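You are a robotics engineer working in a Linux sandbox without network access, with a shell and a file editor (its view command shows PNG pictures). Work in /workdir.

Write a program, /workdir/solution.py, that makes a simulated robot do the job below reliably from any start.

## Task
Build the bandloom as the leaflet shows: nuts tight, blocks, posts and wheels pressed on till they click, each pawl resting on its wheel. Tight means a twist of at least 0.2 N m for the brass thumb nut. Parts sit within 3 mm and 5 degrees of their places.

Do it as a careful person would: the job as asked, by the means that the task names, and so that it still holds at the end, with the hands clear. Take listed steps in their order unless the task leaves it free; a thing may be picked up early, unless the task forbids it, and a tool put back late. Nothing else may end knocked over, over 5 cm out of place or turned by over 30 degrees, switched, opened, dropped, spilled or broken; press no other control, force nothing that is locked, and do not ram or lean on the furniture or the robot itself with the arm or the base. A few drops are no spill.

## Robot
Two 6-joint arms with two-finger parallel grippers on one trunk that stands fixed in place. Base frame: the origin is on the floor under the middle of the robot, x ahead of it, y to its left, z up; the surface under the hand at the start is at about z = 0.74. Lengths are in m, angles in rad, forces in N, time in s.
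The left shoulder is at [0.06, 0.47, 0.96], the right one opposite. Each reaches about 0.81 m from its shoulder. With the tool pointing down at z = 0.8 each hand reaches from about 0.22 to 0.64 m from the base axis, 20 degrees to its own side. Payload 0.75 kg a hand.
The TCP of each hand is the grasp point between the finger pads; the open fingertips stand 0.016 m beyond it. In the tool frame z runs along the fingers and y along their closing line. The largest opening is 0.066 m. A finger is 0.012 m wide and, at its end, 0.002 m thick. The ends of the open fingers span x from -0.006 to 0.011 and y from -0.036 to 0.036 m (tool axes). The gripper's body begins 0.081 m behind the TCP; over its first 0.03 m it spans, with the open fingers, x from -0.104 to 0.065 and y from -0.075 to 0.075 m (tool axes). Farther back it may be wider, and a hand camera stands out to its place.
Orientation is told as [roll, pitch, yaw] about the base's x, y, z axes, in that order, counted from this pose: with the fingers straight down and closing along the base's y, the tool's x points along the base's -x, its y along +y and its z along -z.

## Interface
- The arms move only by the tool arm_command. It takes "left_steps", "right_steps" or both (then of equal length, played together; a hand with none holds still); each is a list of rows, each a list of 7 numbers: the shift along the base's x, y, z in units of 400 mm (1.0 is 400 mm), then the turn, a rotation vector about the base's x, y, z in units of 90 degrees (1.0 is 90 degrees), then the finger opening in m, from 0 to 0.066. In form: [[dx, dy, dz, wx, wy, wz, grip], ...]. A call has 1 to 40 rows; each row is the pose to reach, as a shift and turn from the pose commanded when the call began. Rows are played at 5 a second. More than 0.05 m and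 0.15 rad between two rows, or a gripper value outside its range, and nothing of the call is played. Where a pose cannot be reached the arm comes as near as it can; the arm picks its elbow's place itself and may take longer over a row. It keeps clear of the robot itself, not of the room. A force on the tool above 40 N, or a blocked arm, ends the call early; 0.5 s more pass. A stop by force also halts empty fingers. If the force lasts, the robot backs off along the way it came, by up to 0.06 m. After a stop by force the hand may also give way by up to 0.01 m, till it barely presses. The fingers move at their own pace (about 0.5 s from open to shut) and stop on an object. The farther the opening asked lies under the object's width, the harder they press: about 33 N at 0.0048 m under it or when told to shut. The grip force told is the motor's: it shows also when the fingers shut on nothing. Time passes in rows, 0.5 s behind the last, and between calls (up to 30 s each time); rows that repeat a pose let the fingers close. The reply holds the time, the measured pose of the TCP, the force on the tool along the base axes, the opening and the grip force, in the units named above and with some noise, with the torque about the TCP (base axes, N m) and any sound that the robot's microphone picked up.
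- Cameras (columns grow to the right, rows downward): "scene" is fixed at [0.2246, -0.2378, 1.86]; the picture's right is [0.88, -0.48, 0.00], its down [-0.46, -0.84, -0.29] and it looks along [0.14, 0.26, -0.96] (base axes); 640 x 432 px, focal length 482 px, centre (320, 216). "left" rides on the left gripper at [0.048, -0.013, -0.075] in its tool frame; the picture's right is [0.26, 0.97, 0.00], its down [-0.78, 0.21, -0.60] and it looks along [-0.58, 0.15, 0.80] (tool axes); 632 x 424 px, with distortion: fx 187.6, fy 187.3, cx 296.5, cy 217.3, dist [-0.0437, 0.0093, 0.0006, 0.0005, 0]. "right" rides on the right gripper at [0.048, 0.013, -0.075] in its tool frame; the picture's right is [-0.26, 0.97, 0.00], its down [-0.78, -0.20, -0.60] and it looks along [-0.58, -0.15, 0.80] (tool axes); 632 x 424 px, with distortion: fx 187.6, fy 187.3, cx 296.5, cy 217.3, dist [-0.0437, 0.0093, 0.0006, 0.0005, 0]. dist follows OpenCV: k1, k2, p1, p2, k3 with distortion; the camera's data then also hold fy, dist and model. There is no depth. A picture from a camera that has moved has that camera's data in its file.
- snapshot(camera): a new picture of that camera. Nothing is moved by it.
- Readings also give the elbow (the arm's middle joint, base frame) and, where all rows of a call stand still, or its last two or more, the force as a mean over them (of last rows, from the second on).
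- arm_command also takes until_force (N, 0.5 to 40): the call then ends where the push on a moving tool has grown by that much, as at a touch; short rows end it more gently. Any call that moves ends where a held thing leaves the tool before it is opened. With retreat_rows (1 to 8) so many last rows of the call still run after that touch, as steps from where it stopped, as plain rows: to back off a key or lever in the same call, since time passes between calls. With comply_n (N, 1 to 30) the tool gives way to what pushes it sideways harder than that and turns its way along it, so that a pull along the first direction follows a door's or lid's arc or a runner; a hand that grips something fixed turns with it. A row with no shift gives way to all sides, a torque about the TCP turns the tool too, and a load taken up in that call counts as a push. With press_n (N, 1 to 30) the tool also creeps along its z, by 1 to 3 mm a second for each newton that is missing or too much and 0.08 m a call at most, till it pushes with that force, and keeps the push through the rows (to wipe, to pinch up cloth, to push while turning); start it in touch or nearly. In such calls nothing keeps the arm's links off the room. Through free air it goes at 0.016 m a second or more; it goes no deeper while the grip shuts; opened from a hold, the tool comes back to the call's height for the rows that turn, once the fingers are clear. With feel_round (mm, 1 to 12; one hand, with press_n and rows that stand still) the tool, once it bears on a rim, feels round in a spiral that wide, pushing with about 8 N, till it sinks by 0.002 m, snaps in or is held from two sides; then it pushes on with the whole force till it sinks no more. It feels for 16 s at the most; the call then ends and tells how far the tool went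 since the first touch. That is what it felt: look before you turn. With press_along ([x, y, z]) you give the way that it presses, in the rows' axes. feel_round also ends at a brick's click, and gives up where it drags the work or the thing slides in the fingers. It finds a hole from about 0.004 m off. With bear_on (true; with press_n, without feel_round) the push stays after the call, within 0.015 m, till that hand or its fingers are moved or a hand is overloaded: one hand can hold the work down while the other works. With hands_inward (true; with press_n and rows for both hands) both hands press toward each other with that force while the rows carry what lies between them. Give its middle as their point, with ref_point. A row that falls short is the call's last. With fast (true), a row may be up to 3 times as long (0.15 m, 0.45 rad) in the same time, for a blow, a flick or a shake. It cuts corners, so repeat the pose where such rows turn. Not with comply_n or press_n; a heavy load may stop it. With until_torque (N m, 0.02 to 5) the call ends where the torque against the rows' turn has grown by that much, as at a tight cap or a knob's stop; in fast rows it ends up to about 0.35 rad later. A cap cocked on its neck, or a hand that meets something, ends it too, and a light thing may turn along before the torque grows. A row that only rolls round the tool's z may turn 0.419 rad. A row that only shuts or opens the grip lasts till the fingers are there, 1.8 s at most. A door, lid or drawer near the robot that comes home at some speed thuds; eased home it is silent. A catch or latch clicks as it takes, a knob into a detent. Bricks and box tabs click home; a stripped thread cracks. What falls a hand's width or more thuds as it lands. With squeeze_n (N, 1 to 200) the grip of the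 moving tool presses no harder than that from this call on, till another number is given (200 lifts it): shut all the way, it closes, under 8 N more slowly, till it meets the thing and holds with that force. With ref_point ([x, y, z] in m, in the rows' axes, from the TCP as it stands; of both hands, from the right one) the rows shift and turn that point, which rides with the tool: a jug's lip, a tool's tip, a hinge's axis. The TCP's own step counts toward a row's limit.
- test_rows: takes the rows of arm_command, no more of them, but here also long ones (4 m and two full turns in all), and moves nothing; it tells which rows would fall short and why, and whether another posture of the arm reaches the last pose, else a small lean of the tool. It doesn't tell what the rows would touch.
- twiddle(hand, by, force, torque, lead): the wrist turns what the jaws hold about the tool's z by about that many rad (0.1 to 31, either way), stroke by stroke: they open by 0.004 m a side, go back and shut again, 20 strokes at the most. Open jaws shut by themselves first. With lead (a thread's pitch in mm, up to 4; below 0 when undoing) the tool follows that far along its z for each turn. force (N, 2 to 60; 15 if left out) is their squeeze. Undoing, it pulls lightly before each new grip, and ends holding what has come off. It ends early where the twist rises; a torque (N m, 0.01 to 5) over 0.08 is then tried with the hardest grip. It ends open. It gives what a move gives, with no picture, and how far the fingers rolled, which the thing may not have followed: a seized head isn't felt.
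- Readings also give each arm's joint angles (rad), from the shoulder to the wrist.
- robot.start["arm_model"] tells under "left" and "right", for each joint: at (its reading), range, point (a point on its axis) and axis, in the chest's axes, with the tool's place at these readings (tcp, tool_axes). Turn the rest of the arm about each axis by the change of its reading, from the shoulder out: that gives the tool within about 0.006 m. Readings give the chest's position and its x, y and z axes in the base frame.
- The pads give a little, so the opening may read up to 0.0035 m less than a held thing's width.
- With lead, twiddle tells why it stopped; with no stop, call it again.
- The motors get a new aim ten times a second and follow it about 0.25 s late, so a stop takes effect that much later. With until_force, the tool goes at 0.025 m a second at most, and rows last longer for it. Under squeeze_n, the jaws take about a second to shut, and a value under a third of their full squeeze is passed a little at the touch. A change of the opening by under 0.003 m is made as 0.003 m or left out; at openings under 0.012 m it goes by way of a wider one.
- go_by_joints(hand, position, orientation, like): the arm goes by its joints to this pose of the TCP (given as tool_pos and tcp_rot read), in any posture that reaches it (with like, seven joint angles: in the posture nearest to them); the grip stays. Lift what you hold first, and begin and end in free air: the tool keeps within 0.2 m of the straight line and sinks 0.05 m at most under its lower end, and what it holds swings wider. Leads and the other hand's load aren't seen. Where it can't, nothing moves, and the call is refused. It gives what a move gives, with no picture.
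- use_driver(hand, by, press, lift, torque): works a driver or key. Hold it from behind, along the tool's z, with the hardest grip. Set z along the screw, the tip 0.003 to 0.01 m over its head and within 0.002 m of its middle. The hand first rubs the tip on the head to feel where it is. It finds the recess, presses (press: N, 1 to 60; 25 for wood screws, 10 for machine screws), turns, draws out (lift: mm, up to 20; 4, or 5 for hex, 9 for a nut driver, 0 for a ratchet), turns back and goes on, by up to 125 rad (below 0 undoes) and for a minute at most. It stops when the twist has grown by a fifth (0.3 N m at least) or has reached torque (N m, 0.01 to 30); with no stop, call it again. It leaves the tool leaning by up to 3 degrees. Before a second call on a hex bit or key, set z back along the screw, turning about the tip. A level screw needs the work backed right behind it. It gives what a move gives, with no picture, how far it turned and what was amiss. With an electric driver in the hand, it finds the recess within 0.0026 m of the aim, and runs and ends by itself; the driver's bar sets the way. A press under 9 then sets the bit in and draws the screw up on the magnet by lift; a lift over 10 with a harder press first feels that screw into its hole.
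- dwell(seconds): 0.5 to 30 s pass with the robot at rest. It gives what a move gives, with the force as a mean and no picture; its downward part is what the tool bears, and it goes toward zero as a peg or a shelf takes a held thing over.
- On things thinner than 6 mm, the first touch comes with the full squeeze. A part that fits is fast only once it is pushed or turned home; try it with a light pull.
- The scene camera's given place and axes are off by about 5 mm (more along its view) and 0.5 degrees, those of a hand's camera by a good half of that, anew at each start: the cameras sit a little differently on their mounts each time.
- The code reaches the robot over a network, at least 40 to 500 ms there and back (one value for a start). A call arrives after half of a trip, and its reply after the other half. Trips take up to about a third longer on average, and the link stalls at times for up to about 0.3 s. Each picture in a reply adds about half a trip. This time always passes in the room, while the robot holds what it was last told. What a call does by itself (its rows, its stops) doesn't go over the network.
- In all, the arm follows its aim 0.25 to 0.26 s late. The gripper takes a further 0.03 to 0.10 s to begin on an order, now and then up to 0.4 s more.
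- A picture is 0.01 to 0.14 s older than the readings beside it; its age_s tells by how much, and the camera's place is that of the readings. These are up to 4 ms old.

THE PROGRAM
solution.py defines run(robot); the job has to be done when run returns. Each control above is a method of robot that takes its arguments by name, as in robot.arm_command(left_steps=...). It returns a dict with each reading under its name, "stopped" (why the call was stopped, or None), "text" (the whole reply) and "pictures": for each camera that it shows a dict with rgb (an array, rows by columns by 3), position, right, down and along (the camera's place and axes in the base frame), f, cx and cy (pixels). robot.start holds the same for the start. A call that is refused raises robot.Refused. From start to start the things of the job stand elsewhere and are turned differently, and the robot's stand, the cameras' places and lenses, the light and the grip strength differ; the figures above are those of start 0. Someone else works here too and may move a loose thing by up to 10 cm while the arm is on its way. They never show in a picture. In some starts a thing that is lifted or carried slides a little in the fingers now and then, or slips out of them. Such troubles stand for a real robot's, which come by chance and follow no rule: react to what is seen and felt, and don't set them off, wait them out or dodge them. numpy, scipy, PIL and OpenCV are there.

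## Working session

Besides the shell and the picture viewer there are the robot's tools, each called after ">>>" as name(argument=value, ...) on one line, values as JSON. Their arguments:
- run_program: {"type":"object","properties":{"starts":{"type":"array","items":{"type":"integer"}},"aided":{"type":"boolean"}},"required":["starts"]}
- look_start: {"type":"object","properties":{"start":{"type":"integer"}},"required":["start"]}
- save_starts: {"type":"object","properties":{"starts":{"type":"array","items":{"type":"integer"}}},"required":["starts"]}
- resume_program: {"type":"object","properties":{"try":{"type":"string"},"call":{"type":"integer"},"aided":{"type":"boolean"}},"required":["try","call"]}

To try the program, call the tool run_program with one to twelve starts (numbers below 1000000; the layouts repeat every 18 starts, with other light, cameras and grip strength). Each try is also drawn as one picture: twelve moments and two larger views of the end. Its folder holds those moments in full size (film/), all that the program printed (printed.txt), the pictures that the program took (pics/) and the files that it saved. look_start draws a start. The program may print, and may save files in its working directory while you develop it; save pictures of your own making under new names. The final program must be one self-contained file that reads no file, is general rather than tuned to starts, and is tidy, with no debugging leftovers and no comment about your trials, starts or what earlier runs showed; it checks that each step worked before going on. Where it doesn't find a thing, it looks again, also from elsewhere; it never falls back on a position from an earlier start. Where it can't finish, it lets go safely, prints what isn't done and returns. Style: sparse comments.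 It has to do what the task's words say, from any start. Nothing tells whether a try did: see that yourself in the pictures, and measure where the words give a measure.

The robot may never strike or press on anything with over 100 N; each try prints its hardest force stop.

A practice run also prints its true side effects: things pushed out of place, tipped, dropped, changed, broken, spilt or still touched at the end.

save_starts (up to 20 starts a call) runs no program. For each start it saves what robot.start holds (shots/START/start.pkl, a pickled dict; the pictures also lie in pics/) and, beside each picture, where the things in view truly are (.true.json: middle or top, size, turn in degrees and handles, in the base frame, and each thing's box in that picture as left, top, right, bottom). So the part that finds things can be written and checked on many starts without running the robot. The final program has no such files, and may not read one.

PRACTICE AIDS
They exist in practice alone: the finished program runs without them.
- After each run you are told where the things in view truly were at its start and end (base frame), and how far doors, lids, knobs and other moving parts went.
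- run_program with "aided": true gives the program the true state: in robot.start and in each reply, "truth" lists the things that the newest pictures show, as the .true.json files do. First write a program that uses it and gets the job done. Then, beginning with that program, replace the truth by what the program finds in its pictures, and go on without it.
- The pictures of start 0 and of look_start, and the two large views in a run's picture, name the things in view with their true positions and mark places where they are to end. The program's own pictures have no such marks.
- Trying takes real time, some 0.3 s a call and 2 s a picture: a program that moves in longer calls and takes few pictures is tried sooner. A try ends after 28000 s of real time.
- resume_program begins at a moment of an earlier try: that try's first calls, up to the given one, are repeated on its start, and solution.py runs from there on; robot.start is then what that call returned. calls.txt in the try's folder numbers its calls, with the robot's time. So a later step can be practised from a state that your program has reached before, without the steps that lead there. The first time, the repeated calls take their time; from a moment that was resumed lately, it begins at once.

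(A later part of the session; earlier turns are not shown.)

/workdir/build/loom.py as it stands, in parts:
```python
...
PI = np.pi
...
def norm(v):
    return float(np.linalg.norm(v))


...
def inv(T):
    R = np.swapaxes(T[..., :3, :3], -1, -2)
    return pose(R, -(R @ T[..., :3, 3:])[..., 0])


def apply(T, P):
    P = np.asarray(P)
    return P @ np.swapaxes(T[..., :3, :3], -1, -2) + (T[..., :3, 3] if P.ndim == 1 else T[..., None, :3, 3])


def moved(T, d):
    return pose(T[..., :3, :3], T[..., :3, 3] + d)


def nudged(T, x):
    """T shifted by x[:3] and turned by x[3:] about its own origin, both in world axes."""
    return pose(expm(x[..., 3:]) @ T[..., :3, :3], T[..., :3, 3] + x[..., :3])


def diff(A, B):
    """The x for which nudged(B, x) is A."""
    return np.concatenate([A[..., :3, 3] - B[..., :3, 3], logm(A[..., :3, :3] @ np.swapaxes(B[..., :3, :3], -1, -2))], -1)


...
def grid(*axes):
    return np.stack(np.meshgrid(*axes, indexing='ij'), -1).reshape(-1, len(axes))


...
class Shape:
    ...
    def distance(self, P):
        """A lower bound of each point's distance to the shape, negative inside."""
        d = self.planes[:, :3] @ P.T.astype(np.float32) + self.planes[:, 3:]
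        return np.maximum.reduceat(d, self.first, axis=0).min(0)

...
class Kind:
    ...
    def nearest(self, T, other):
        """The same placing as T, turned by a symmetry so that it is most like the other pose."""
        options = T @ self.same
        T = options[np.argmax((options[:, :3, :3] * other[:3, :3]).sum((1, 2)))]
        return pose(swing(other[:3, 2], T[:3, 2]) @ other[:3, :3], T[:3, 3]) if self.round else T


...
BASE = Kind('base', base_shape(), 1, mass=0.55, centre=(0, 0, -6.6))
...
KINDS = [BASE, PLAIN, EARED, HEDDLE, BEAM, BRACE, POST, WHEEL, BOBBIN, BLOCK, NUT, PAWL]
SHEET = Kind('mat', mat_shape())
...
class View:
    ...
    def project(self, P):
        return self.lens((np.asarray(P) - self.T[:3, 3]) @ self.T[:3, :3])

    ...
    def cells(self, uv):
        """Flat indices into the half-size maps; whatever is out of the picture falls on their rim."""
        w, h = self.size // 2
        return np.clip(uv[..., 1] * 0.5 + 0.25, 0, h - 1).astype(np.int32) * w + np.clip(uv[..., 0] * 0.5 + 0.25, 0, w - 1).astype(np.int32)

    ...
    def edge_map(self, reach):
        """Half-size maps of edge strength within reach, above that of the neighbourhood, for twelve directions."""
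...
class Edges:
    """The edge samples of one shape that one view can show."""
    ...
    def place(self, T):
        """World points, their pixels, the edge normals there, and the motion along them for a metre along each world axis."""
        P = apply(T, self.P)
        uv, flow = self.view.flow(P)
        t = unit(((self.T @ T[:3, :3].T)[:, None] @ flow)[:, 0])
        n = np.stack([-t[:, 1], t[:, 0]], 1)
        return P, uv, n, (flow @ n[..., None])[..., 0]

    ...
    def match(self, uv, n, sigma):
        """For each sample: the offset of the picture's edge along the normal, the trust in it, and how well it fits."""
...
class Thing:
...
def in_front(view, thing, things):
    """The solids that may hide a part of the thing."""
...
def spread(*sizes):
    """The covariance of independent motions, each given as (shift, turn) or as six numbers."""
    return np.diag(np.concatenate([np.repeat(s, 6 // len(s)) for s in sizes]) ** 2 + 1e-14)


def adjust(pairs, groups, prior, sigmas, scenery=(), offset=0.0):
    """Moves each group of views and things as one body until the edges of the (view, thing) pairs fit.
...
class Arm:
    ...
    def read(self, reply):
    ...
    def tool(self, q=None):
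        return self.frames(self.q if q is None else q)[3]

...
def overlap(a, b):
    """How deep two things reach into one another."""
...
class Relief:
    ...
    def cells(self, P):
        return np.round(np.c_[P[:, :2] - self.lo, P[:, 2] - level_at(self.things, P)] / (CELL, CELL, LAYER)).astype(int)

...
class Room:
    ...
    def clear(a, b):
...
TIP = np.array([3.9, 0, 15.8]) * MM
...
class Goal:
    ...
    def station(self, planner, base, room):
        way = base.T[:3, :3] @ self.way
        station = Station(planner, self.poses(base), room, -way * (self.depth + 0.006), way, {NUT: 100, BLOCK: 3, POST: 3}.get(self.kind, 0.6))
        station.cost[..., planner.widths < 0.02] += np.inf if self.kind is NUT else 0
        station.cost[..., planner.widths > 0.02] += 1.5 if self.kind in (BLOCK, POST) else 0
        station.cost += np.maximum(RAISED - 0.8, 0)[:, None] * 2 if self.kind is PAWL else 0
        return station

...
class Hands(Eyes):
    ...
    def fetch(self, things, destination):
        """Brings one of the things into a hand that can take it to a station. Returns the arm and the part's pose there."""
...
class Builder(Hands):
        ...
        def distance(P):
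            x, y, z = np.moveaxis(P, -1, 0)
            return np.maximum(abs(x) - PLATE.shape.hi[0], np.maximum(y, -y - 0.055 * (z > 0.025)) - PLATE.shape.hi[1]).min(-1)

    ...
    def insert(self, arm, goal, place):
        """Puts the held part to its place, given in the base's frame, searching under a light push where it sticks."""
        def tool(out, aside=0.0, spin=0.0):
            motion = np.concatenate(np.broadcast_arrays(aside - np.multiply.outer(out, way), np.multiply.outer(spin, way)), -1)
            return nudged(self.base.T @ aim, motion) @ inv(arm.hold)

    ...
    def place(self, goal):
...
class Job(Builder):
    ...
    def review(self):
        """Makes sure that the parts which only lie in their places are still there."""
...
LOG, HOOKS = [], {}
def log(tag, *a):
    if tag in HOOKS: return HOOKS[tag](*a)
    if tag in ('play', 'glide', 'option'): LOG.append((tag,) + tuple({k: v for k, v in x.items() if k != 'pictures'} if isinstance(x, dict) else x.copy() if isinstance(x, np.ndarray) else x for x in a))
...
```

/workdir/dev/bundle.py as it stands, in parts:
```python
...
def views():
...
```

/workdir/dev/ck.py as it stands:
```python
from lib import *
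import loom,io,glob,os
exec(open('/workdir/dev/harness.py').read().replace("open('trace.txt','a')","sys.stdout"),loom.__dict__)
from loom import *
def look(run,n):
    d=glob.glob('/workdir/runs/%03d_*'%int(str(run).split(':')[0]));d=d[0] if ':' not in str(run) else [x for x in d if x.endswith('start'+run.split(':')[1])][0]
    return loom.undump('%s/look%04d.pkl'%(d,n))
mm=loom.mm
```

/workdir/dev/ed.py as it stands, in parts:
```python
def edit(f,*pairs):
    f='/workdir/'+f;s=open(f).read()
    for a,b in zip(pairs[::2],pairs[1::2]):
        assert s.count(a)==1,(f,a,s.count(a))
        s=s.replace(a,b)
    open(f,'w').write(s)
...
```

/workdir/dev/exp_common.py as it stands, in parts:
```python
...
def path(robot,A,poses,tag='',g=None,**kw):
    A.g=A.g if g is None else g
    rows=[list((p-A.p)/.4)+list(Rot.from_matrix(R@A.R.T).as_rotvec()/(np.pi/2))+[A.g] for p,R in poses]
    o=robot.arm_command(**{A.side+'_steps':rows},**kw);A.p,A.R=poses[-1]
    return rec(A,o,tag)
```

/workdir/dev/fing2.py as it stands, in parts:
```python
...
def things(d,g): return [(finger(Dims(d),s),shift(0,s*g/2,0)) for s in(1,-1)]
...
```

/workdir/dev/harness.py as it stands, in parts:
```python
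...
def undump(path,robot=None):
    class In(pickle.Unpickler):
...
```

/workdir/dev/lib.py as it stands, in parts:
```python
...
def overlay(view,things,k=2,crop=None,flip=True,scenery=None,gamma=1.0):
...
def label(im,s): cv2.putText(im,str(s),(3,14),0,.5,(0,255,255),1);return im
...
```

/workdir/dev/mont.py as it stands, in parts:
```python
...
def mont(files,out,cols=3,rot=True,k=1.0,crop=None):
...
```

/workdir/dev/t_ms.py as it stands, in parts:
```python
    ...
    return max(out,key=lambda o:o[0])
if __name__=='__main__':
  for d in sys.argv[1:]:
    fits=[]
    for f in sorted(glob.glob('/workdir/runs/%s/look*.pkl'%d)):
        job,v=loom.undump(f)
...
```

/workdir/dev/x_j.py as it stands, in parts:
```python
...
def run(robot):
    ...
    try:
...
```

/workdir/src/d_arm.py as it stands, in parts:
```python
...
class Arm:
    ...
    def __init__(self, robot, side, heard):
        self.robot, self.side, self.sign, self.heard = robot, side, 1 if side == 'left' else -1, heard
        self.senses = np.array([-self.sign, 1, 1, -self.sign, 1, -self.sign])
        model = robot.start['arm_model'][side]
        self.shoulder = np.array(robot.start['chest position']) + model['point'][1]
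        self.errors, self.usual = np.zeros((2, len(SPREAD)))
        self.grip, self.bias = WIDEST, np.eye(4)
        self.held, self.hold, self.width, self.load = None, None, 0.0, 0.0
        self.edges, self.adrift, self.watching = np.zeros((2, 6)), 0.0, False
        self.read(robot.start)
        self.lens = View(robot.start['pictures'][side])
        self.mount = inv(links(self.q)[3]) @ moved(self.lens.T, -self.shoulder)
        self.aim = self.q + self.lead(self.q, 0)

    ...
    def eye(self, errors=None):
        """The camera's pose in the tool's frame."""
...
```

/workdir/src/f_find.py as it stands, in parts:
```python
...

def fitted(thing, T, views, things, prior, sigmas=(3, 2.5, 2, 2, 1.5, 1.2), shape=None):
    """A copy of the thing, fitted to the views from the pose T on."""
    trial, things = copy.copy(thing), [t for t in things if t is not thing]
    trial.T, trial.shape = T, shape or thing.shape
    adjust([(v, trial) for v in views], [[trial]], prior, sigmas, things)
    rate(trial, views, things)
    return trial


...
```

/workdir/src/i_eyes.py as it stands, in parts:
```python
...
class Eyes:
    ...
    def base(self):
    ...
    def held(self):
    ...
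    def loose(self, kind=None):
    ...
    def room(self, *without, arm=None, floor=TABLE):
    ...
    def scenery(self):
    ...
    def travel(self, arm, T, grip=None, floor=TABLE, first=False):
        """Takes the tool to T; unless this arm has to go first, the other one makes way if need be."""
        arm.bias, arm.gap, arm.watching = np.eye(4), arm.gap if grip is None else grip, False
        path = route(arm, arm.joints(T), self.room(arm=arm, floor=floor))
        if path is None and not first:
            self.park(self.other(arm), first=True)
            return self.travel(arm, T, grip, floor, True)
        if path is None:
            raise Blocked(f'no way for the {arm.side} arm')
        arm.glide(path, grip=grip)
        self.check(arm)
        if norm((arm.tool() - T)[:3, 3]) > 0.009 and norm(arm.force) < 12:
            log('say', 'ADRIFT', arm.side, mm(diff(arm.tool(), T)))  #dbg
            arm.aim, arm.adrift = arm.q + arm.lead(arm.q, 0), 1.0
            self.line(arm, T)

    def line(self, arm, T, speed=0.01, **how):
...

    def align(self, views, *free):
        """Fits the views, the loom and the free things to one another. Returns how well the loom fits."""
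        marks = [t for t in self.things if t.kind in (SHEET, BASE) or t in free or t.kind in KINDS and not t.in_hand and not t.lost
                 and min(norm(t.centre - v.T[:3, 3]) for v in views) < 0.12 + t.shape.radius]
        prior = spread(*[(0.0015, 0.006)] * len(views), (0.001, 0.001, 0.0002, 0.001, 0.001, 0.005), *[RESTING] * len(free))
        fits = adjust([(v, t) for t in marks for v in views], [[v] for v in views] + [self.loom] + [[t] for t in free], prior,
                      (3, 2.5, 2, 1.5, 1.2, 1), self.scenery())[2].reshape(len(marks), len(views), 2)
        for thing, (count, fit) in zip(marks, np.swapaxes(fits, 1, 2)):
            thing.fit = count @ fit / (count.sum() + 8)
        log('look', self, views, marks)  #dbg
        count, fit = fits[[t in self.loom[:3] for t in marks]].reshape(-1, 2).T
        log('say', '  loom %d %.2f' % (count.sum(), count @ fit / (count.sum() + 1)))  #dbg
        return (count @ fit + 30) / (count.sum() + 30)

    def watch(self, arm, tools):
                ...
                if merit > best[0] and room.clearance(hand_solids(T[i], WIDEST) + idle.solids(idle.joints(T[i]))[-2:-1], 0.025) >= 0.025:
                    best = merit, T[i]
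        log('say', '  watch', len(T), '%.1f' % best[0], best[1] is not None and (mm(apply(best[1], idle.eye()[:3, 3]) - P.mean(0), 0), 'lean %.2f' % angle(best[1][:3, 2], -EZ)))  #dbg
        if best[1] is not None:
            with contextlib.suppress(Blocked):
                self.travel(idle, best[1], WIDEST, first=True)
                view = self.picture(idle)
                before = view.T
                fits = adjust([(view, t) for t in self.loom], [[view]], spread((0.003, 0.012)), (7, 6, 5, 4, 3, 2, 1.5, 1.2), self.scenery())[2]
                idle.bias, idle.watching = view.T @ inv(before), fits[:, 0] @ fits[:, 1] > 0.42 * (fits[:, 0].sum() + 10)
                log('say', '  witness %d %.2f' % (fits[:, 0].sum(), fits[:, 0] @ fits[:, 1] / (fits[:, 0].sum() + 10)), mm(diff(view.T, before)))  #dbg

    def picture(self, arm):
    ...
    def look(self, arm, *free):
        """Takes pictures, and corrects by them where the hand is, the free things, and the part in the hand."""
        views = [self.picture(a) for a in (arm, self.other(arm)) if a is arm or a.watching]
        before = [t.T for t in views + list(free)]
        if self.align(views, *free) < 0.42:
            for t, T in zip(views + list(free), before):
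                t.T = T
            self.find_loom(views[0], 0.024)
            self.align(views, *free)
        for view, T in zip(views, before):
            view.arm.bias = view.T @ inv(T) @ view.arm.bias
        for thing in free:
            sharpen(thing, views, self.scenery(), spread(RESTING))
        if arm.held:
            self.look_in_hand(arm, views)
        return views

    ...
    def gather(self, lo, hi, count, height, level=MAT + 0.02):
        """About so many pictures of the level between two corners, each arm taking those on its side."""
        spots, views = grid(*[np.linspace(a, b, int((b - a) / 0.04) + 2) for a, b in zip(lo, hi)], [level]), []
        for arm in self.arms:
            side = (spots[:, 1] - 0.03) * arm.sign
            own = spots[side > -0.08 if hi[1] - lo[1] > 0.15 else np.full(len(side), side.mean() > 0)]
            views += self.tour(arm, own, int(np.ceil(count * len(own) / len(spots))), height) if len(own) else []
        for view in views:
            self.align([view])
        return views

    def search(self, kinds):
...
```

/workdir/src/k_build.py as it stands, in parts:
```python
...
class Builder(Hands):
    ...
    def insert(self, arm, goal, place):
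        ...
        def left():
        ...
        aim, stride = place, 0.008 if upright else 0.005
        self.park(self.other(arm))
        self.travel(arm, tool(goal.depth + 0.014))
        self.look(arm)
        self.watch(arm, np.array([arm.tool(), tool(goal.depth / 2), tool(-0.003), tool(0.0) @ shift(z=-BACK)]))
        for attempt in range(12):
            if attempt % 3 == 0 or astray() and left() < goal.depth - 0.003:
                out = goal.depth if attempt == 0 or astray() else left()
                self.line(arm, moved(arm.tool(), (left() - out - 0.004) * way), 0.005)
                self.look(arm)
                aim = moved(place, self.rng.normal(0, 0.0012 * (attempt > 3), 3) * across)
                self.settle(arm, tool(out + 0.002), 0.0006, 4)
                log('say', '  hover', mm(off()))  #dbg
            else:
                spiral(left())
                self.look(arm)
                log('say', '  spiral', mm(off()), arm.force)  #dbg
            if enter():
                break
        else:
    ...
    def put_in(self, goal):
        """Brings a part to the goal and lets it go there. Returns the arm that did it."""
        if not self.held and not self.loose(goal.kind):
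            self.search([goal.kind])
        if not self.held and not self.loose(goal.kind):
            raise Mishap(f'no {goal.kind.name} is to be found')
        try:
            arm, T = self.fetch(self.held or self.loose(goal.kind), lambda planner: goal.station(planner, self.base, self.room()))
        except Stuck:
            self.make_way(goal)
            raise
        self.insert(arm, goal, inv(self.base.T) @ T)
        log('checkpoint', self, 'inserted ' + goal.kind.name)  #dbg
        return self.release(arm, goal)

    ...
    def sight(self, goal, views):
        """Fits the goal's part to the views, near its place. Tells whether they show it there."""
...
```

View /tmp/a.png

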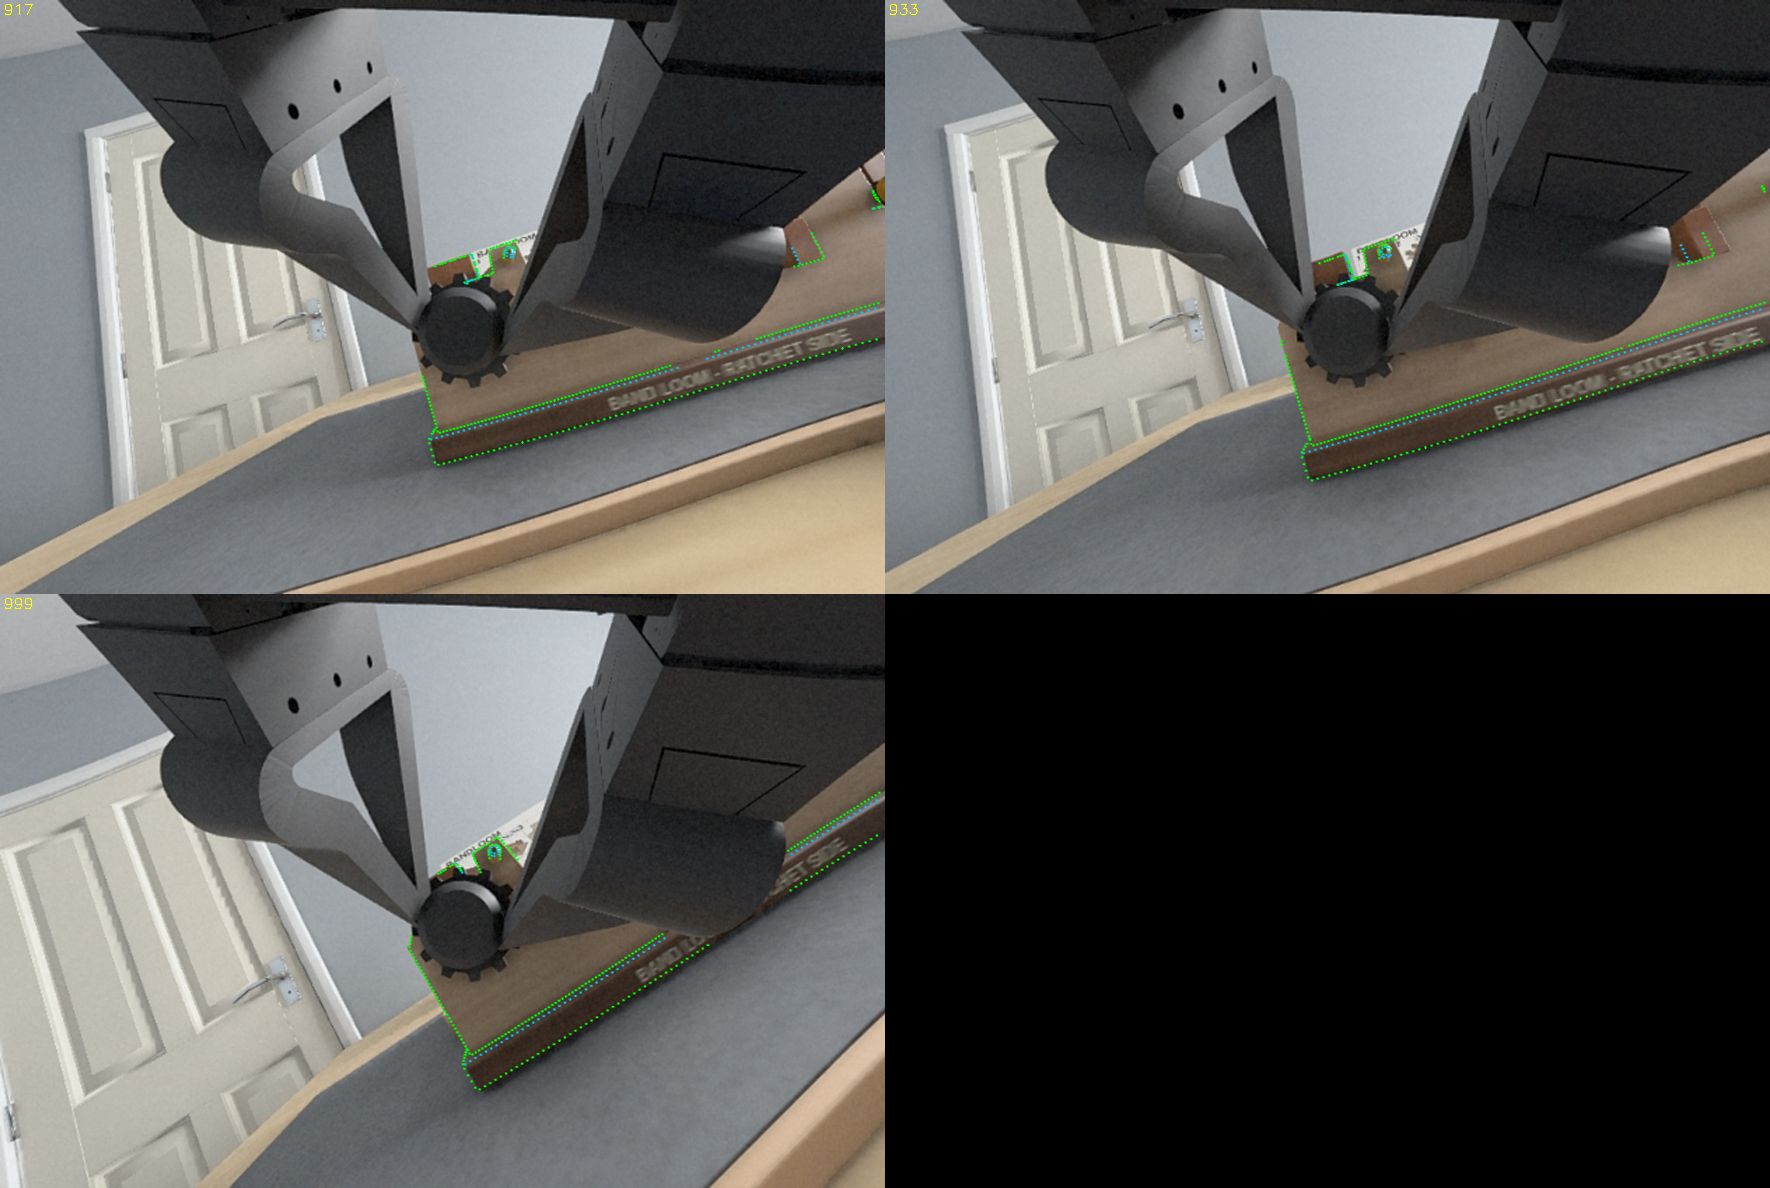

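```bash
cd /workdir/dev; cat > t_ms3.py <<'E'
from ck import *
K=float(os.environ.get('K',15))
def samples(view,things,scenery):
    for t in things:
        e=Edges(view,t.shape,t.T,in_front(view,t,scenery))
        if len(e)>2: yield e,e.place(t.T),(1+e.outline)/(np.bincount(e.line)[e.line]+K)
def likeness(view,things,scenery):
    a=np.array([(e.match(uv,n,1.3)[2]@w,w.sum()) for e,(_,uv,n,_),w in samples(view,things,scenery)]+[(0,1)]).sum(0)
    return a[0]/a[1]
def plain(job,view,T,sc,marks):
    view.T=T;adjust([(view,t) for t in marks],[[view]],spread((.0015,.006)),(3,2.5,2,1.5,1.2,1),sc);return view.T
def multi(job,view,T0,sc,marks,k=4):
    view.T=T0;shifts=grid(*[np.arange(-5,6)*.0025]*3);total=-.0*np.linalg.norm(shifts,axis=1)
    for e,(P,_,n,_),w in samples(view,job.loom,sc):
        i=slice(0,None,3)
        total+=view.edge_map(3)[np.round(np.arctan2(n[i,1],n[i,0])*12/PI).astype(int)%12,view.cells(view.project(P[i]-shifts[:,None]))]@w[i]
    out=[];s=np.zeros(3)
    for _ in range(k+1):
        view.T=moved(T0,s);adjust([(view,t) for t in job.loom],[[view]],spread((.003,.01)),(4,3,2.5,2,1.5,1.2),sc)
        out.append((likeness(view,job.loom,sc)-3*norm((view.T-T0)[:3,3]),view.T))
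        total[np.linalg.norm(shifts-s,axis=1)<.004]=-1e9;s=shifts[np.argmax(total)]
    return plain(job,view,max(out,key=lambda o:o[0])[1],sc,marks),out
if __name__=='__main__':
  if sys.argv[1]=='w':
    for n in (917,922,929,933,945,966,994,999):
        job,v=look('44:39',n);sc=job.scenery();T=v.T
        U,out=multi(job,v,T,sc,job.loom+job.things[:1])
        print(n,' | '.join('%.2f %s'%(f,mm(job.base.T[:3,:3].T@diff(V,T)[:3],0)) for f,V in out))
    sys.exit()
  rng=np.random.default_rng(0)
  for d in sys.argv[1:]:
    E=[];t0=time.process_time()
    for f in sorted(glob.glob('/workdir/runs/%s/look*.pkl'%d))[::2]:
        job,v=loom.undump(f);sc=job.scenery();T=v.T;marks=job.loom+job.things[:1]
        tip=apply(v.arm.tool(v.q),TIP)
        if sum(len(e) for e,_,_ in samples(v,job.loom,sc))<150 or min(t.shape.distance(apply(inv(t.T),[tip]))[0] for t in job.loom)>.06: continue
        T=plain(job,v,T,sc,marks)
        if likeness(v,job.loom,sc)<.45: continue
        p=apply(inv(T),tip)
        U=nudged(T,rng.normal(0,[.004]*3+[.008]*3));e=[norm(apply(V,p)-apply(T,p)) for V in (U,plain(job,v,U,sc,marks),multi(job,v,U,sc,marks)[0])]
        E.append(e)
        if e[2]>.002: print(f[-8:-4],job.held and job.held[0].kind.name,mm(e))
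    E=np.array(E);print(d,len(E),(E>.002).mean(0).round(2),np.median(E,0)*1e3,'%.1fs'%((time.process_time()-t0)/len(E)))
E
python t_ms3.py w; (python t_ms3.py 044_start39 > /tmp/o1 &  python t_ms3.py 044_start37 > /tmp/o2; wait); cat /tmp/o1 /tmp/o2
```

```text
917 0.50 2 3 -0 | 0.56 7 2 2 | 0.50 6 3 1 | 0.52 8 2 2 | 0.54 5 2 0
922 0.52 -1 2 -2 | 0.58 8 3 3 | 0.50 6 4 -1 | 0.52 6 4 -0 | 0.44 4 -2 0
929 0.49 -1 0 -1 | 0.57 9 3 2 | 0.45 7 -2 -0 | 0.55 10 2 2 | 0.50 3 5 -1
933 0.46 -2 1 -1 | 0.48 6 5 -0 | 0.43 9 -2 -0 | 0.49 5 6 -1 | 0.52 5 4 -1
945 0.42 -2 -0 -3 | 0.47 12 5 2 | 0.40 11 -1 2 | 0.41 10 -1 0 | 0.48 9 0 1
966 0.40 0 1 2 | 0.48 15 2 3 | 0.43 13 -1 3 | 0.48 10 4 -0 | 0.40 11 6 -5
994 0.52 3 2 2 | 0.51 3 5 2 | 0.50 1 6 1 | 0.53 2 -0 1 | 0.51 2 2 1
999 0.54 0 1 1 | 0.48 1 4 2 | 0.48 1 8 -1 | 0.49 2 5 1 | 0.45 -2 7 1
0929 wheel 4.6 4.4 8.4
0937 wheel 5.1 4.9 8.7
1013 [] 5.7 3.7 3.4
1323 bobbin 6.7 4.8 3.2
044_start39 65 [1.   0.71 0.06] [6.064  4.1198 0.0217] 0.8s
044_start37 75 [0.99 0.72 0.  ] [6.2274 4.3812 0.0173] 0.7s
```

```bash
cd /workdir; cat > /tmp/e.py <<'E'
import sys; sys.path.insert(0,'dev')
from ed import *
edit('src/f_find.py', """def fitted(thing, T, views,""", '''def orient(view, marks, scenery):
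    """Fits a view that may be a centimetre off to the marks. Returns how well it fits; a long edge counts little more than a short one."""
    def samples():
        edges = [(t, Edges(view, t.shape, t.T, in_front(view, t, scenery))) for t in marks]
        return [(e, *e.place(t.T)[:3], (1 + e.outline) / (np.bincount(e.line)[e.line] + 15)) for t, e in edges if len(e) > 2]

    start, shifts, options, shift = view.T, grid(*[np.arange(-5, 6) * 0.0025] * 3), [], np.zeros(3)
    scores = np.zeros(len(shifts))
    for _, P, _, n, w in samples():
        bins = np.round(np.arctan2(n[::3, 1], n[::3, 0]) * 12 / PI).astype(int) % 12
        scores += view.edge_map(3)[bins, view.cells(view.project(P[::3] - shifts[:, None]))] @ w[::3]
    for _ in range(4):
        view.T = moved(start, shift)
        adjust([(view, t) for t in marks], [[view]], spread((0.003, 0.01)), (4, 3, 2.5, 2, 1.5, 1.2), scenery)
        good, total = np.sum([(e.match(uv, n, 1.3)[2] @ w, w.sum()) for e, _, uv, n, w in samples()] + [(0, 1)], 0)
        options.append((good / total - (3 + 20 / total) * norm((view.T - start)[:3, 3]), view.T))
        scores[np.linalg.norm(shifts - shift, axis=1) < 0.004] = -np.inf
        shift = shifts[np.argmax(scores)]
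    fit, view.T = max(options, key=lambda option: option[0])
    log('say', '  orient %.2f %.2f %.0f' % (options[0][0], fit, total), mm(diff(view.T, start)))  #dbg
    return fit


def fitted(thing, T, views,''')
edit('src/i_eyes.py', '''    def align(self, views, *free):
        """Fits the views, the loom and the free things to one another. Returns how well the loom fits."""
        marks = [t for t in self.things if t.kind in (SHEET, BASE) or t in free or t.kind in KINDS and not t.in_hand and not t.lost
                 and min(norm(t.centre - v.T[:3, 3]) for v in views) < 0.12 + t.shape.radius]
''', '''    def marks(self, views, free=()):
        return [t for t in self.things if t.kind in (SHEET, BASE) or t in free or t.kind in KINDS and not t.in_hand and not t.lost
                and min(norm(t.centre - v.T[:3, 3]) for v in views) < 0.12 + t.shape.radius]

    def align(self, views, *free):
        """Fits the views, the loom and the free things to one another. Returns how well the loom fits."""
        marks = self.marks(views, free)
''')
E
python /tmp/e.py; python build.py dev/x_j.py; cd dev; cat > t_ms4.py <<'E'
from ck import *
loom.HOOKS.clear()
rng=np.random.default_rng(0)
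for d in sys.argv[1:]:
    E={};t0=time.process_time();txt=open('/workdir/runs/%s/trace.txt'%d).read()
    import re
    seen={int(n) for n in re.findall(r'\[(\d+)\]   seen',txt)}
    looms={int(n) for n in re.findall(r'\[(\d+)\]   loom \d',txt)}
    for k,f in enumerate(sorted(glob.glob('/workdir/runs/%s/look*.pkl'%d))):
        n=int(f[-8:-4])
        if n not in looms or (n not in seen and k%3): continue
        job,v=loom.undump(f);sc=job.scenery();T=v.T;tip=apply(v.arm.tool(v.q),TIP)
        free=[min(job.loose(),key=lambda t:norm(t.centre-tip))] if n in seen else []
        p=apply(inv(T),tip);Ts=[t.T for t in job.things];e=[]
        for U in (T,nudged(T,rng.normal(0,[.004]*3+[.008]*3))):
            v.T=U;orient(v,job.marks([v],free),sc);job.align([v],*free)
            ref=(free or job.loom)[0];i=job.things.index(ref)
            e.append(norm(apply(inv(ref.T)@v.T,p)-apply(inv(Ts[i])@T,p)))
            for t,V in zip(job.things,Ts): t.T=V
        E.setdefault('pick' if free else 'other',[]).append(e)
        if max(e)>.002: print(n,'pick '+free[0].kind.name if free else job.held and job.held[0].kind.name,mm(e))
    for k,e in E.items(): e=np.array(e);print(d,k,len(e),(e>.002).mean(0).round(2),np.median(e,0)*1e3)
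    print(time.process_time()-t0)
E
(python t_ms4.py 044_start39 > /tmp/o1 2>&1 &  python t_ms4.py 044_start37 > /tmp/o2; wait); cat /tmp/o1 /tmp/o2; ./seg.sh 44 39 1200 1235
```

```text
160 eared side 1.3 4.9
906 pick wheel 3.2 3.3
922 wheel 7.7 8.0
937 wheel 9.9 10.3
953 wheel 2.2 13.3
973 wheel 14.5 2.8
994 wheel 1.9 4.1
1013 [] 3.1 3.0
1515 pick heddle 5.4 4.0
044_start39 other 48 [0.1  0.15] [0.1767 0.1505]
044_start39 pick 49 [0.04 0.04] [0.4216 0.3733]
67.930582574
315 eared side 0.2 4.9
356 nut 0.7 3.7
931 pick block 2.3 2.4
1036 block 3.9 3.9
1136 pick wheel 2.0 2.0
1378 pick post 2.0 2.5
044_start37 other 59 [0.02 0.05] [0.1373 0.1315]
044_start37 pick 50 [0.04 0.06] [0.4931 0.4696]
74.325993576
[1201] sight 1 0.71
[1201] placed -0.5 -0.0 -1.1 -25.2 -15.9 24.7 pawl
[1204] loom fit 0.74 0.74 -1.4 0.1 -0.0 -0.1 0.0 -2.0
[1204] plan post 2.8 ['R31', 'L16']
[1206] seen 0.7 -2.1 -0.5 -9.6 15.9 -66.6 fit 0.33
[1206] MISHAP the post is not where it was
[1208] loom fit 0.74 0.74 -0.0 0.0 -0.1 -0.1 0.1 0.5
[1208] lost post [ 0.5738 -0.248 0.7538]
[1218] near 0.63 0.63 0 -3 -1 -24 -27 65
[1218] refind post 0.02 [([ 0.5742, -0.2524, 0.7526]), (0.63), (0.01)), ([ 0.5742, -0.2523, 0.7526]), (0.63), 1.0)]
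[1218] plan post 2.8 ['R31', 'L16']
[1220] seen -0.2 -0.3 0.7 -56.1 -21.2 0.6 fit 0.63
[1222] seen 0.4 -0.5 -0.1 -11.5 -20.5 -16.9 fit 0.50
[1225] close right post miss -0.0 0.7 0.1 -0.6 2.3 2.6 gap 30.2 30.7 32.9
[1227] hold 0.3 -0.4 0.3 -21.9 -2.3 -5.5 fit 0.64
[1227] plan post 2.1 ['R30', 'L16']
[1229] hold 0.1 -0.1 0.0 -12.3 32.1 8.0 fit 0.63
[1231] across fit 0.67
```

```bash
cd /workdir; cat > /tmp/e.py <<'E'
import sys; sys.path.insert(0,'dev')
from ed import *
edit('src/i_eyes.py', """                fits = adjust([(view, t) for t in self.loom], [[view]], spread((0.003, 0.012)), (7, 6, 5, 4, 3, 2, 1.5, 1.2), self.scenery())[2]
                idle.bias, idle.watching = view.T @ inv(before), fits[:, 0] @ fits[:, 1] > 0.42 * (fits[:, 0].sum() + 10)
                log('say', '  witness %d %.2f' % (fits[:, 0].sum(), fits[:, 0] @ fits[:, 1] / (fits[:, 0].sum() + 10)), mm(diff(view.T, before)))  #dbg
""", """                idle.watching = orient(view, self.loom, self.scenery()) > 0.42
                idle.bias = view.T @ inv(before)
""", """        before = [t.T for t in views + list(free)]
        if self.align""", """        before = [t.T for t in views + list(free)]
        if arm.unsure:
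            orient(views[0], self.marks(views[:1], free), self.scenery())
            arm.unsure = False
        if self.align""", "arm.bias, arm.gap, arm.watching = np.eye(4), arm.gap if grip is None else grip, False",
"arm.bias, arm.unsure, arm.watching, arm.gap = np.eye(4), True, False, arm.gap if grip is None else grip",
"""        for view in views:
            self.align([view])
""", """        for view in views:
            orient(view, self.marks([view]), self.scenery())
            self.align([view])
""")
edit('src/d_arm.py', "self.edges, self.adrift, self.watching = np.zeros((2, 6)), 0.0, False", "self.edges, self.adrift, self.unsure, self.watching = np.zeros((2, 6)), 0.0, True, False")
edit('src/k_build.py', """                self.line(arm, moved(arm.tool(), (left() - out - 0.004) * way), 0.005)
                self.look(arm)
""", """                self.line(arm, moved(arm.tool(), (left() - out - 0.004) * way), 0.005)
                arm.unsure = attempt in (3, 9)
                self.look(arm)
""")
E
python /tmp/e.py; cd dev; ./seg.sh 44 39 1370 1590 150 | grep -v "across"
```

```text
[1370] seen 0.1 0.6 0.0 37.0 0.6 0.2 fit 0.73
[1372] seen -0.4 0.7 0.2 10.3 -3.5 2.0 fit 0.62
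[1375] close left heddle miss -0.6 0.7 0.2 1.9 -1.2 -1.4 gap 6.9 7.2 33.1
[1377] hold -1.1 0.2 -0.3 9.5 13.0 -11.7 fit 0.63
[1377] plan heddle 0.0 ['L7']
[1379] hold -1.6 0.3 0.3 -5.9 -18.7 -0.1 fit 0.63
[1379] watch 294 18.9 ('-112 -166 13', 'lean 1.24')
[1381] witness 1028 0.63 -1.2 0.7 -0.9 -1.4 -7.5 -1.2
[1384] hold -1.5 0.5 0.2 -7.5 -8.6 -16.3 fit 0.60 0.54 0.65
[1388] hover 0.0 -0.1 16.0 -1.0 -0.4 2.8
[1389] tap -0.5 0.8 10.3 1.6 0.3 5.2 [-1.8 1. -0.9]
[1390] tap -0.4 -0.1 2.6 2.4 -1.8 6.0 [ 0.1 0.6 -1.2]
[1391] tap -0.4 1.2 0.2 6.6 -1.0 5.4 [-2.1 0.7 1.3]
[1393] hold -1.4 0.1 0.1 -4.9 3.5 -5.9 fit 0.60 0.59 0.58
[1393] in -0.8 2.4 0.7 4.2 1.8 10.3
[1394] tap -0.7 -0.2 2.9 0.6 0.5 9.9 [ 0.6 0.1 -1. ]
[1395] tap -0.7 -0.3 0.3 3.5 -0.8 10.8 [-1.6 -0.1 -2.1]
[1399] sight 2 0.69
[1399] placed -0.1 -0.2 0.5 5.1 3.9 -6.7 heddle
[1403] loom fit 0.72 0.72 0.1 1.5 -0.1 -0.1 0.1 0.1
[1422] sight 7 0.69
[1422] placed 0.2 -1.4 1.2 10.8 0.4 -0.1 plain side
[1422] sight 7 0.68
[1422] placed -0.3 -1.2 0.5 -0.4 -5.1 -1.3 eared side
[1422] sight 7 0.57
[1422] placed 0.1 -1.0 -0.2 -17.2 -33.3 0.0 nut
[1422] sight 7 0.56
[1422] placed -0.3 -1.0 0.0 -1.5 7.3 0.0 nut
[1422] sight 7 0.65
[1422] placed -0.4 -1.5 -0.1 9.0 17.6 -3.7 brace
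[1422] sight 7 0.63
[1422] placed 0.6 -2.1 0.5 -1.5 -52.5 -5.6 brace
[1422] sight 7 0.76
[1422] placed -0.7 -0.0 -1.4 47.7 -0.0 -16.2 beam
[1422] sight 7 0.66
[1422] placed 0.5 -0.8 0.5 -1.5 -0.0 -5.8 beam
[1422] sight 7 0.65
[1422] placed -0.2 -1.5 1.1 -1.6 -11.7 -16.2 block
[1422] sight 7 0.59
[1422] placed 0.7 -2.0 2.0 -14.4 -10.6 9.4 block
[1422] sight 7 0.66
[1422] placed -0.9 -0.6 -0.8 7.4 -13.5 -20.5 block
[1422] sight 7 0.62
[1422] placed -1.0 -0.6 1.3 19.2 19.3 42.3 block
[1422] sight 7 0.52
[1422] placed -1.5 -1.3 -3.4 -30.2 0.0 8.7 wheel
[1422] sight 7 0.65
[1422] placed -0.4 -0.7 1.3 42.0 0.0 36.3 wheel
[1422] sight 7 0.69
[1422] placed -0.9 -3.5 -1.2 -5.2 33.9 0.5 pawl
[1422] sight 7 0.69
[1422] placed -1.0 -1.1 0.3 26.5 -38.2 28.6 pawl
[1422] sight 7 0.65
[1422] placed 0.4 -1.7 0.2 -9.2 -8.5 -4.6 post
[1422] sight 7 0.58
[1422] placed -1.2 -1.8 0.2 2.7 2.2 -7.7 post
[1422] sight 7 0.70
[1422] placed 1.5 -0.9 -0.1 13.4 -6.2 0.0 bobbin
[1422] sight 7 0.62
[1422] placed -0.3 -5.5 2.2 -15.6 -26.9 -11.3 heddle
[1423] loom fit 0.72 0.72 -1.1 0.5 -0.1 -0.0 0.1 -3.9
[1432] sight 4 0.56
[1432] placed -0.1 -3.5 -0.0 -19.7 44.8 -0.3 pawl
[1432] approach left 0.02 [0. 0. 0.] -93 -111 75
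[1437] pinch 25.4 32.6 0.7 1.0 0.6 4.6 -3.4 5.2
[1440] sight 1 0.69
[1440] placed -0.3 0.9 1.1 2.8 -37.3 9.6 pawl
[1442] loom fit 0.72 0.73 -0.8 0.1 -0.0 0.1 0.1 4.5
[1452] sight 4 0.59
[1452] placed 0.8 -0.8 5.7 -0.3 -6.3 -6.6 heddle
[1452] MISHAP the heddle is not in its place
[1453] loom fit 0.72 0.72 -0.2 -1.4 -0.0 0.0 0.1 -1.3
[1453] lost heddle [0.4611 0.2343 0.8515]
[1464] near 0.66 0.66 -5 2 -3 -9 -26 -7
[1464] refind heddle 0.02 [([0.4564, 0.2357, 0.8486]), (0.66), 1.0)]
[1464] placed 0.8 -6.6 2.8 27.3 -10.7 -10.6 heddle
[1464] plan heddle 12.0 []
[1464] aside [0.4711 0.5266 0. ] 1000 47 30 17 50 45 1000 1000 44 32 15 1000 [0.9 0.9 1.04 1.18 9.9 0.9 0.9 0.9 9.91 1.03 1.19 0.9 ]
[1464] plan heddle 5.6 ['L7', 'R7', 'L16']
[1466] seen -0.3 -1.5 -0.1 -2.6 -1.9 2.8 fit 0.73
[1468] seen 0.2 -1.0 -0.2 21.0 32.2 2.5 fit 0.66
[1474] close left heddle miss 0.1 -0.1 0.1 0.2 0.2 1.8 gap 6.8 7.2 33.1
[1476] hold -0.3 0.3 -0.4 -7.0 -46.1 -16.6 fit 0.59
[1476] plan heddle 5.4 ['L7', 'R7', 'L16']
[1478] hold -0.3 0.7 -1.0 -38.2 27.7 -15.7 fit 0.57
[1484] close right heddle miss -0.0 -0.2 -0.1 -2.0 1.3 -2.3 gap 7.2 7.2 32.9
[1488] hold -0.2 -0.9 -0.6 -23.3 -3.9 43.4 fit 0.26
[1488] plan heddle 3.1 ['R7', 'L16']
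[1490] hold 2.1 -1.1 -1.3 6.2 1.6 35.1 fit 0.31
[1498] close left heddle miss -1.3 0.1 -0.6 -0.9 -4.4 -0.8 gap 15.0 15.9 33.4
[1503] hold -1.7 -0.3 -0.3 0.7 -1.1 5.7 fit 0.67
[1503] plan heddle 0.1 ['L15']
[1505] hold 0.9 -0.5 0.6 -73.3 -7.4 8.0 fit 0.58
[1509] MISHAP no way to move the heddle
[1511] loom fit 0.73 0.73 -0.4 -1.8 -0.1 0.0 0.2 1.9
[1511] plan heddle 5.7 ['L16', 'R7', 'L7']
[1513] seen 0.7 0.2 -0.1 3.5 -0.1 -0.1 fit 0.78
[1515] seen -0.1 -1.5 0.1 2.8 -1.4 -14.1 fit 0.07
[1515] MISHAP the heddle is not where it was
[1517] loom fit 0.74 0.73 -0.0 -0.0 -0.1 0.0 0.1 0.4
[1517] lost heddle [0.4703 0.5248 0.7524]
[1529] near 0.23 0.23 25 2 2 -2 37 5
[1529] refind heddle 0.02 [([0.5708, 0.5214, 0.7521]), (0.67), (0.28))]
[1529] plan heddle 5.7 ['L16', 'R7', 'L7']
[1531] seen -0.4 0.9 0.1 11.3 -6.5 -6.3 fit 0.75
[1533] seen -0.1 1.0 -0.1 12.6 7.1 -1.2 fit 0.78
[1539] close left heddle miss -1.0 -2.2 -3.9 8.7 -4.5 1.5 gap 14.8 15.9 33.0
[1541] hold -0.2 -1.1 0.5 -2.4 10.6 17.5 fit 0.61
[1541] plan heddle 4.5 ['L15', 'R7', 'L7']
[1544] hold 0.8 0.7 -1.6 -43.3 5.9 -11.2 fit 0.60
[1549] close right heddle miss 0.5 -0.5 0.3 5.0 3.0 2.3 gap 7.2 7.2 33.1
[1553] hold 1.5 -1.1 0.6 -12.6 15.6 35.5 fit 0.47
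[1553] plan heddle 2.2 ['R7', 'L7']
[1555] hold -0.3 -0.8 -0.3 -11.4 -4.1 34.0 fit 0.53
[1562] close left heddle miss 0.4 -0.7 0.1 1.6 2.2 2.8 gap 6.8 7.2 33.1
[1566] hold -1.4 0.4 -0.6 -8.6 19.7 -12.2 fit 0.67
[1566] plan heddle 0.0 ['L7']
[1568] hold -1.2 0.3 0.3 -4.3 1.7 -4.7 fit 0.58
[1568] watch 266 16.4 ('4 -153 97', 'lean 1.28')
[1570] witness 1345 0.64 -0.2 0.3 1.0 -4.9 3.0 2.9
[1573] hold 0.0 0.6 0.9 5.1 -6.3 -12.0 fit 0.61 0.56 0.64
[1577] hover -0.3 -1.6 15.2 -5.1 -0.2 -1.1
[1578] tap -0.5 0.3 6.1 0.5 0.1 4.3 [ 2.1 -1.3 -0.6]
[1579] tap -0.5 0.9 -0.1 6.3 -1.0 5.6 [1.5 0.5 2.2]
[1581] hold 0.5 0.0 -0.3 -7.2 9.5 -4.5 fit 0.65 0.59 0.69
[1581] in -0.6 0.5 0.6 -4.3 7.0 10.1
[1582] tap -0.6 0.1 1.0 4.2 -6.0 10.5 [-1. 1.5 -0.4]
[1586] sight 2 0.73
[1586] placed 0.2 -1.2 0.7 3.3 4.3 -9.9 heddle
[1589] END cpu 158 mem 731 UNDONE []
```

```bash
cd /workdir; cat > /tmp/e.py <<'E'
import sys; sys.path.insert(0,'dev')
from ed import *
edit('src/k_build.py', """        try:
            arm, T = self.fetch(self.held or self.loose(goal.kind), lambda planner: goal.station(planner, self.base, self.room()))
""", """        near = [t for t in self.loose(goal.kind) if not self.held and overlap(t, Thing(goal.kind, self.base.T @ goal.T)) > -0.005][:1]
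        try:
            arm, T = self.fetch(self.held or near or self.loose(goal.kind), lambda planner: goal.station(planner, self.base, self.room(*near)))
""")
E
python /tmp/e.py; python build.py dev/x_j.py; cd dev; cat > t_rv.py <<'E'
from ck import *
for d in sys.argv[1:]:
  for mode in (0,1,2):
    job,views=loom.undump('/workdir/runs/%s/review.pkl'%d);H=dict(loom.HOOKS);loom.HOOKS.clear()
    if mode:
        for v in views:
            T=v.T;f=orient(v,job.marks([v]) if mode==1 else job.loom,job.scenery());job.align([v]) if mode==1 else 0;print('   %.2f'%f,mm(diff(v.T,T),0),end='')
        print()
    out=[]
    for g in job.goals:
        job.sight(g,views);out.append('%s %s %.2f'%(g.kind.name[:3],mm(diff(g.kind.nearest(inv(job.base.T)@g.thing.T,g.T),g.T)[:3]),g.thing.fit));g.thing.T=job.base.T@g.T
    print(d,mode,' | '.join(out[2:]))
E
python t_rv.py 044_start39 044_start37
```

```text
044_start39 0 nut 0.1 -1.0 -0.2 0.57 | nut -0.3 -1.0 0.0 0.56 | bra -0.4 -1.5 -0.1 0.65 | bra 0.6 -2.1 0.5 0.63 | bea -0.7 -0.0 -1.4 0.76 | bea 0.5 -0.8 0.5 0.66 | blo -0.2 -1.5 1.1 0.65 | blo 0.7 -2.0 2.0 0.59 | blo -0.9 -0.6 -0.8 0.66 | blo -1.0 -0.6 1.3 0.62 | whe -1.5 -1.3 -3.4 0.52 | whe -0.4 -0.7 1.3 0.65 | paw -0.9 -3.5 -1.2 0.69 | paw -1.0 -1.1 0.3 0.69 | pos 0.4 -1.7 0.2 0.65 | pos -1.2 -1.8 0.2 0.58 | bob 1.5 -0.9 -0.1 0.70 | hed -0.3 -5.5 2.2 0.62
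   0.70 1 -2 -1 3 1 2   0.75 0 -0 -0 -0 0 -0   0.72 1 -1 -0 0 1 -0   0.73 1 -1 -0 1 2 -0   0.71 0 -2 0 2 1 0   0.70 -1 -1 0 1 -0 1   0.66 -1 -1 -0 0 -3 -1
044_start39 1 nut 0.1 -0.6 0.8 0.56 | nut -0.2 -0.8 0.3 0.55 | bra -0.5 -1.2 -0.6 0.66 | bra 0.6 -1.8 0.3 0.63 | bea -0.9 0.5 -2.0 0.77 | bea 0.6 -0.4 0.5 0.68 | blo -0.4 -1.1 0.8 0.66 | blo 0.0 -1.6 1.8 0.59 | blo -1.4 -0.4 -1.9 0.65 | blo -0.4 -0.4 1.3 0.62 | whe -2.0 -1.4 -4.8 0.53 | whe -0.3 -0.4 1.5 0.64 | paw -1.9 -3.4 -2.1 0.70 | paw -0.7 -0.7 -0.6 0.69 | pos -0.0 -1.3 -0.1 0.66 | pos -1.1 -1.5 -0.3 0.56 | bob 1.3 -0.5 -0.1 0.69 | hed -0.4 -6.8 1.3 0.65
   0.69 2 -2 -0 1 2 5   0.69 1 -2 -0 7 -1 5   0.68 -0 -1 -1 3 -4 5   0.71 2 -1 -1 4 1 2   0.70 2 0 -1 -2 3 3   0.64 1 -0 -1 2 -2 2   0.65 1 -1 -1 3 -1 3
044_start39 2 nut 0.1 0.2 -0.4 0.58 | nut 0.4 0.3 -1.0 0.60 | bra 0.1 -0.3 -0.1 0.73 | bra -0.3 -0.5 -0.3 0.75 | bea -0.2 1.1 -0.4 0.86 | bea 0.4 0.8 -0.4 0.76 | blo -0.3 0.1 0.5 0.68 | blo -0.1 -0.1 0.8 0.64 | blo -0.0 0.0 0.5 0.64 | blo -0.2 0.4 0.7 0.69 | whe -2.4 -1.5 -4.5 0.60 | whe 0.4 0.2 0.1 0.69 | paw -0.2 -2.3 -1.1 0.75 | paw -0.3 0.7 -0.5 0.78 | pos -0.2 -0.5 -0.1 0.71 | pos -0.3 -0.3 -0.6 0.72 | bob 1.1 0.4 -0.5 0.75 | hed 0.1 -7.1 0.7 0.72
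044_start37 0 nut -0.2 -1.3 -0.4 0.53 | nut -0.4 -1.3 1.9 0.52 | bra -0.3 -0.6 1.7 0.73 | bra -0.7 -1.1 0.6 0.72 | bea 0.1 0.5 -0.0 0.80 | bea -0.3 -0.8 0.4 0.62 | blo -1.1 -0.4 0.0 0.62 | blo -0.1 -1.7 1.5 0.58 | blo -0.2 -0.6 1.0 0.66 | blo -1.3 -0.4 1.4 0.57 | whe 1.2 0.3 0.6 0.59 | whe -1.1 -1.6 -1.2 0.68 | paw -0.8 -2.8 -1.0 0.67 | paw -1.2 -0.1 -0.5 0.64 | pos -0.4 -1.3 -0.1 0.61 | pos -0.9 -1.3 0.1 0.65 | bob 1.4 -1.1 0.2 0.66 | hed -0.3 0.2 1.4 0.67
   0.71 1 -1 -0 1 2 -1   0.67 1 -1 -0 2 1 1   0.71 -0 -0 -0 1 -0 -0   0.69 1 -0 -0 1 2 -0   0.73 0 -0 0 0 1 -0   0.69 -1 -2 -1 1 5 -2   0.71 -2 -0 1 -1 -1 -2
044_start37 1 nut -0.3 -0.5 -0.2 0.54 | nut -0.4 0.1 1.5 0.52 | bra -0.4 -0.4 0.3 0.74 | bra -0.8 -0.4 0.4 0.72 | bea -0.3 1.3 -0.7 0.80 | bea -0.5 -0.1 0.2 0.60 | blo -1.0 0.1 0.5 0.63 | blo -0.6 -0.5 2.0 0.62 | blo 0.0 1.0 1.1 0.67 | blo -0.7 0.2 1.1 0.60 | whe 0.2 1.0 -0.8 0.60 | whe -0.9 -1.0 -2.0 0.65 | paw -0.8 -2.0 -1.7 0.68 | paw -1.3 1.2 -0.8 0.64 | pos -0.9 -0.4 0.3 0.63 | pos -0.9 -0.0 -0.5 0.65 | bob 0.7 -0.6 1.1 0.70 | hed -0.5 0.8 1.1 0.66
   0.65 2 -1 -0 5 4 3   0.67 3 -1 -1 1 4 7   0.67 -0 -2 -0 2 -2 2   0.67 2 -0 0 3 3 2   0.66 2 -1 -0 1 5 4   0.71 -0 -0 -1 2 1 4   0.68 -1 -1 -1 3 -5 -1
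044_start37 2 nut 0.1 -0.3 -0.5 0.55 | nut 0.3 -0.3 0.9 0.54 | bra 0.0 -0.4 0.0 0.76 | bra -0.2 -0.2 -0.1 0.75 | bea 0.2 0.9 -0.5 0.82 | bea 0.2 -0.2 -0.3 0.72 | blo -0.3 -0.7 0.9 0.65 | blo 0.0 -0.2 0.9 0.64 | blo 0.3 0.6 0.7 0.69 | blo -0.0 0.1 1.4 0.64 | whe 2.0 1.5 1.5 0.65 | whe 0.2 -0.7 -0.5 0.71 | paw 0.0 -2.0 -1.5 0.73 | paw 0.0 0.7 -1.1 0.75 | pos -0.2 -0.2 -0.4 0.66 | pos 0.1 0.3 -0.2 0.70 | bob 0.7 -0.1 -0.2 0.75 | hed 0.1 1.3 0.7 0.70
```

```bash
cd /workdir/dev; cat > v2.py <<'E'
# v2.py RUN:start n... : own and witness views with overlay
from ck import *
ims=[]
for n in sys.argv[2:]:
    job,v=look(sys.argv[1],int(n));sc=job.scenery()
    for u in [v]+getattr(v,'second',[]): ims.append(label(overlay(u,job.held+job.loom,float(os.environ.get('K',1.3)),scenery=sc,gamma=.8),n))
mont(ims,'/tmp/a.png',2)
E
python v2.py 44:39 1393 1399
```

```text
(no output)
```

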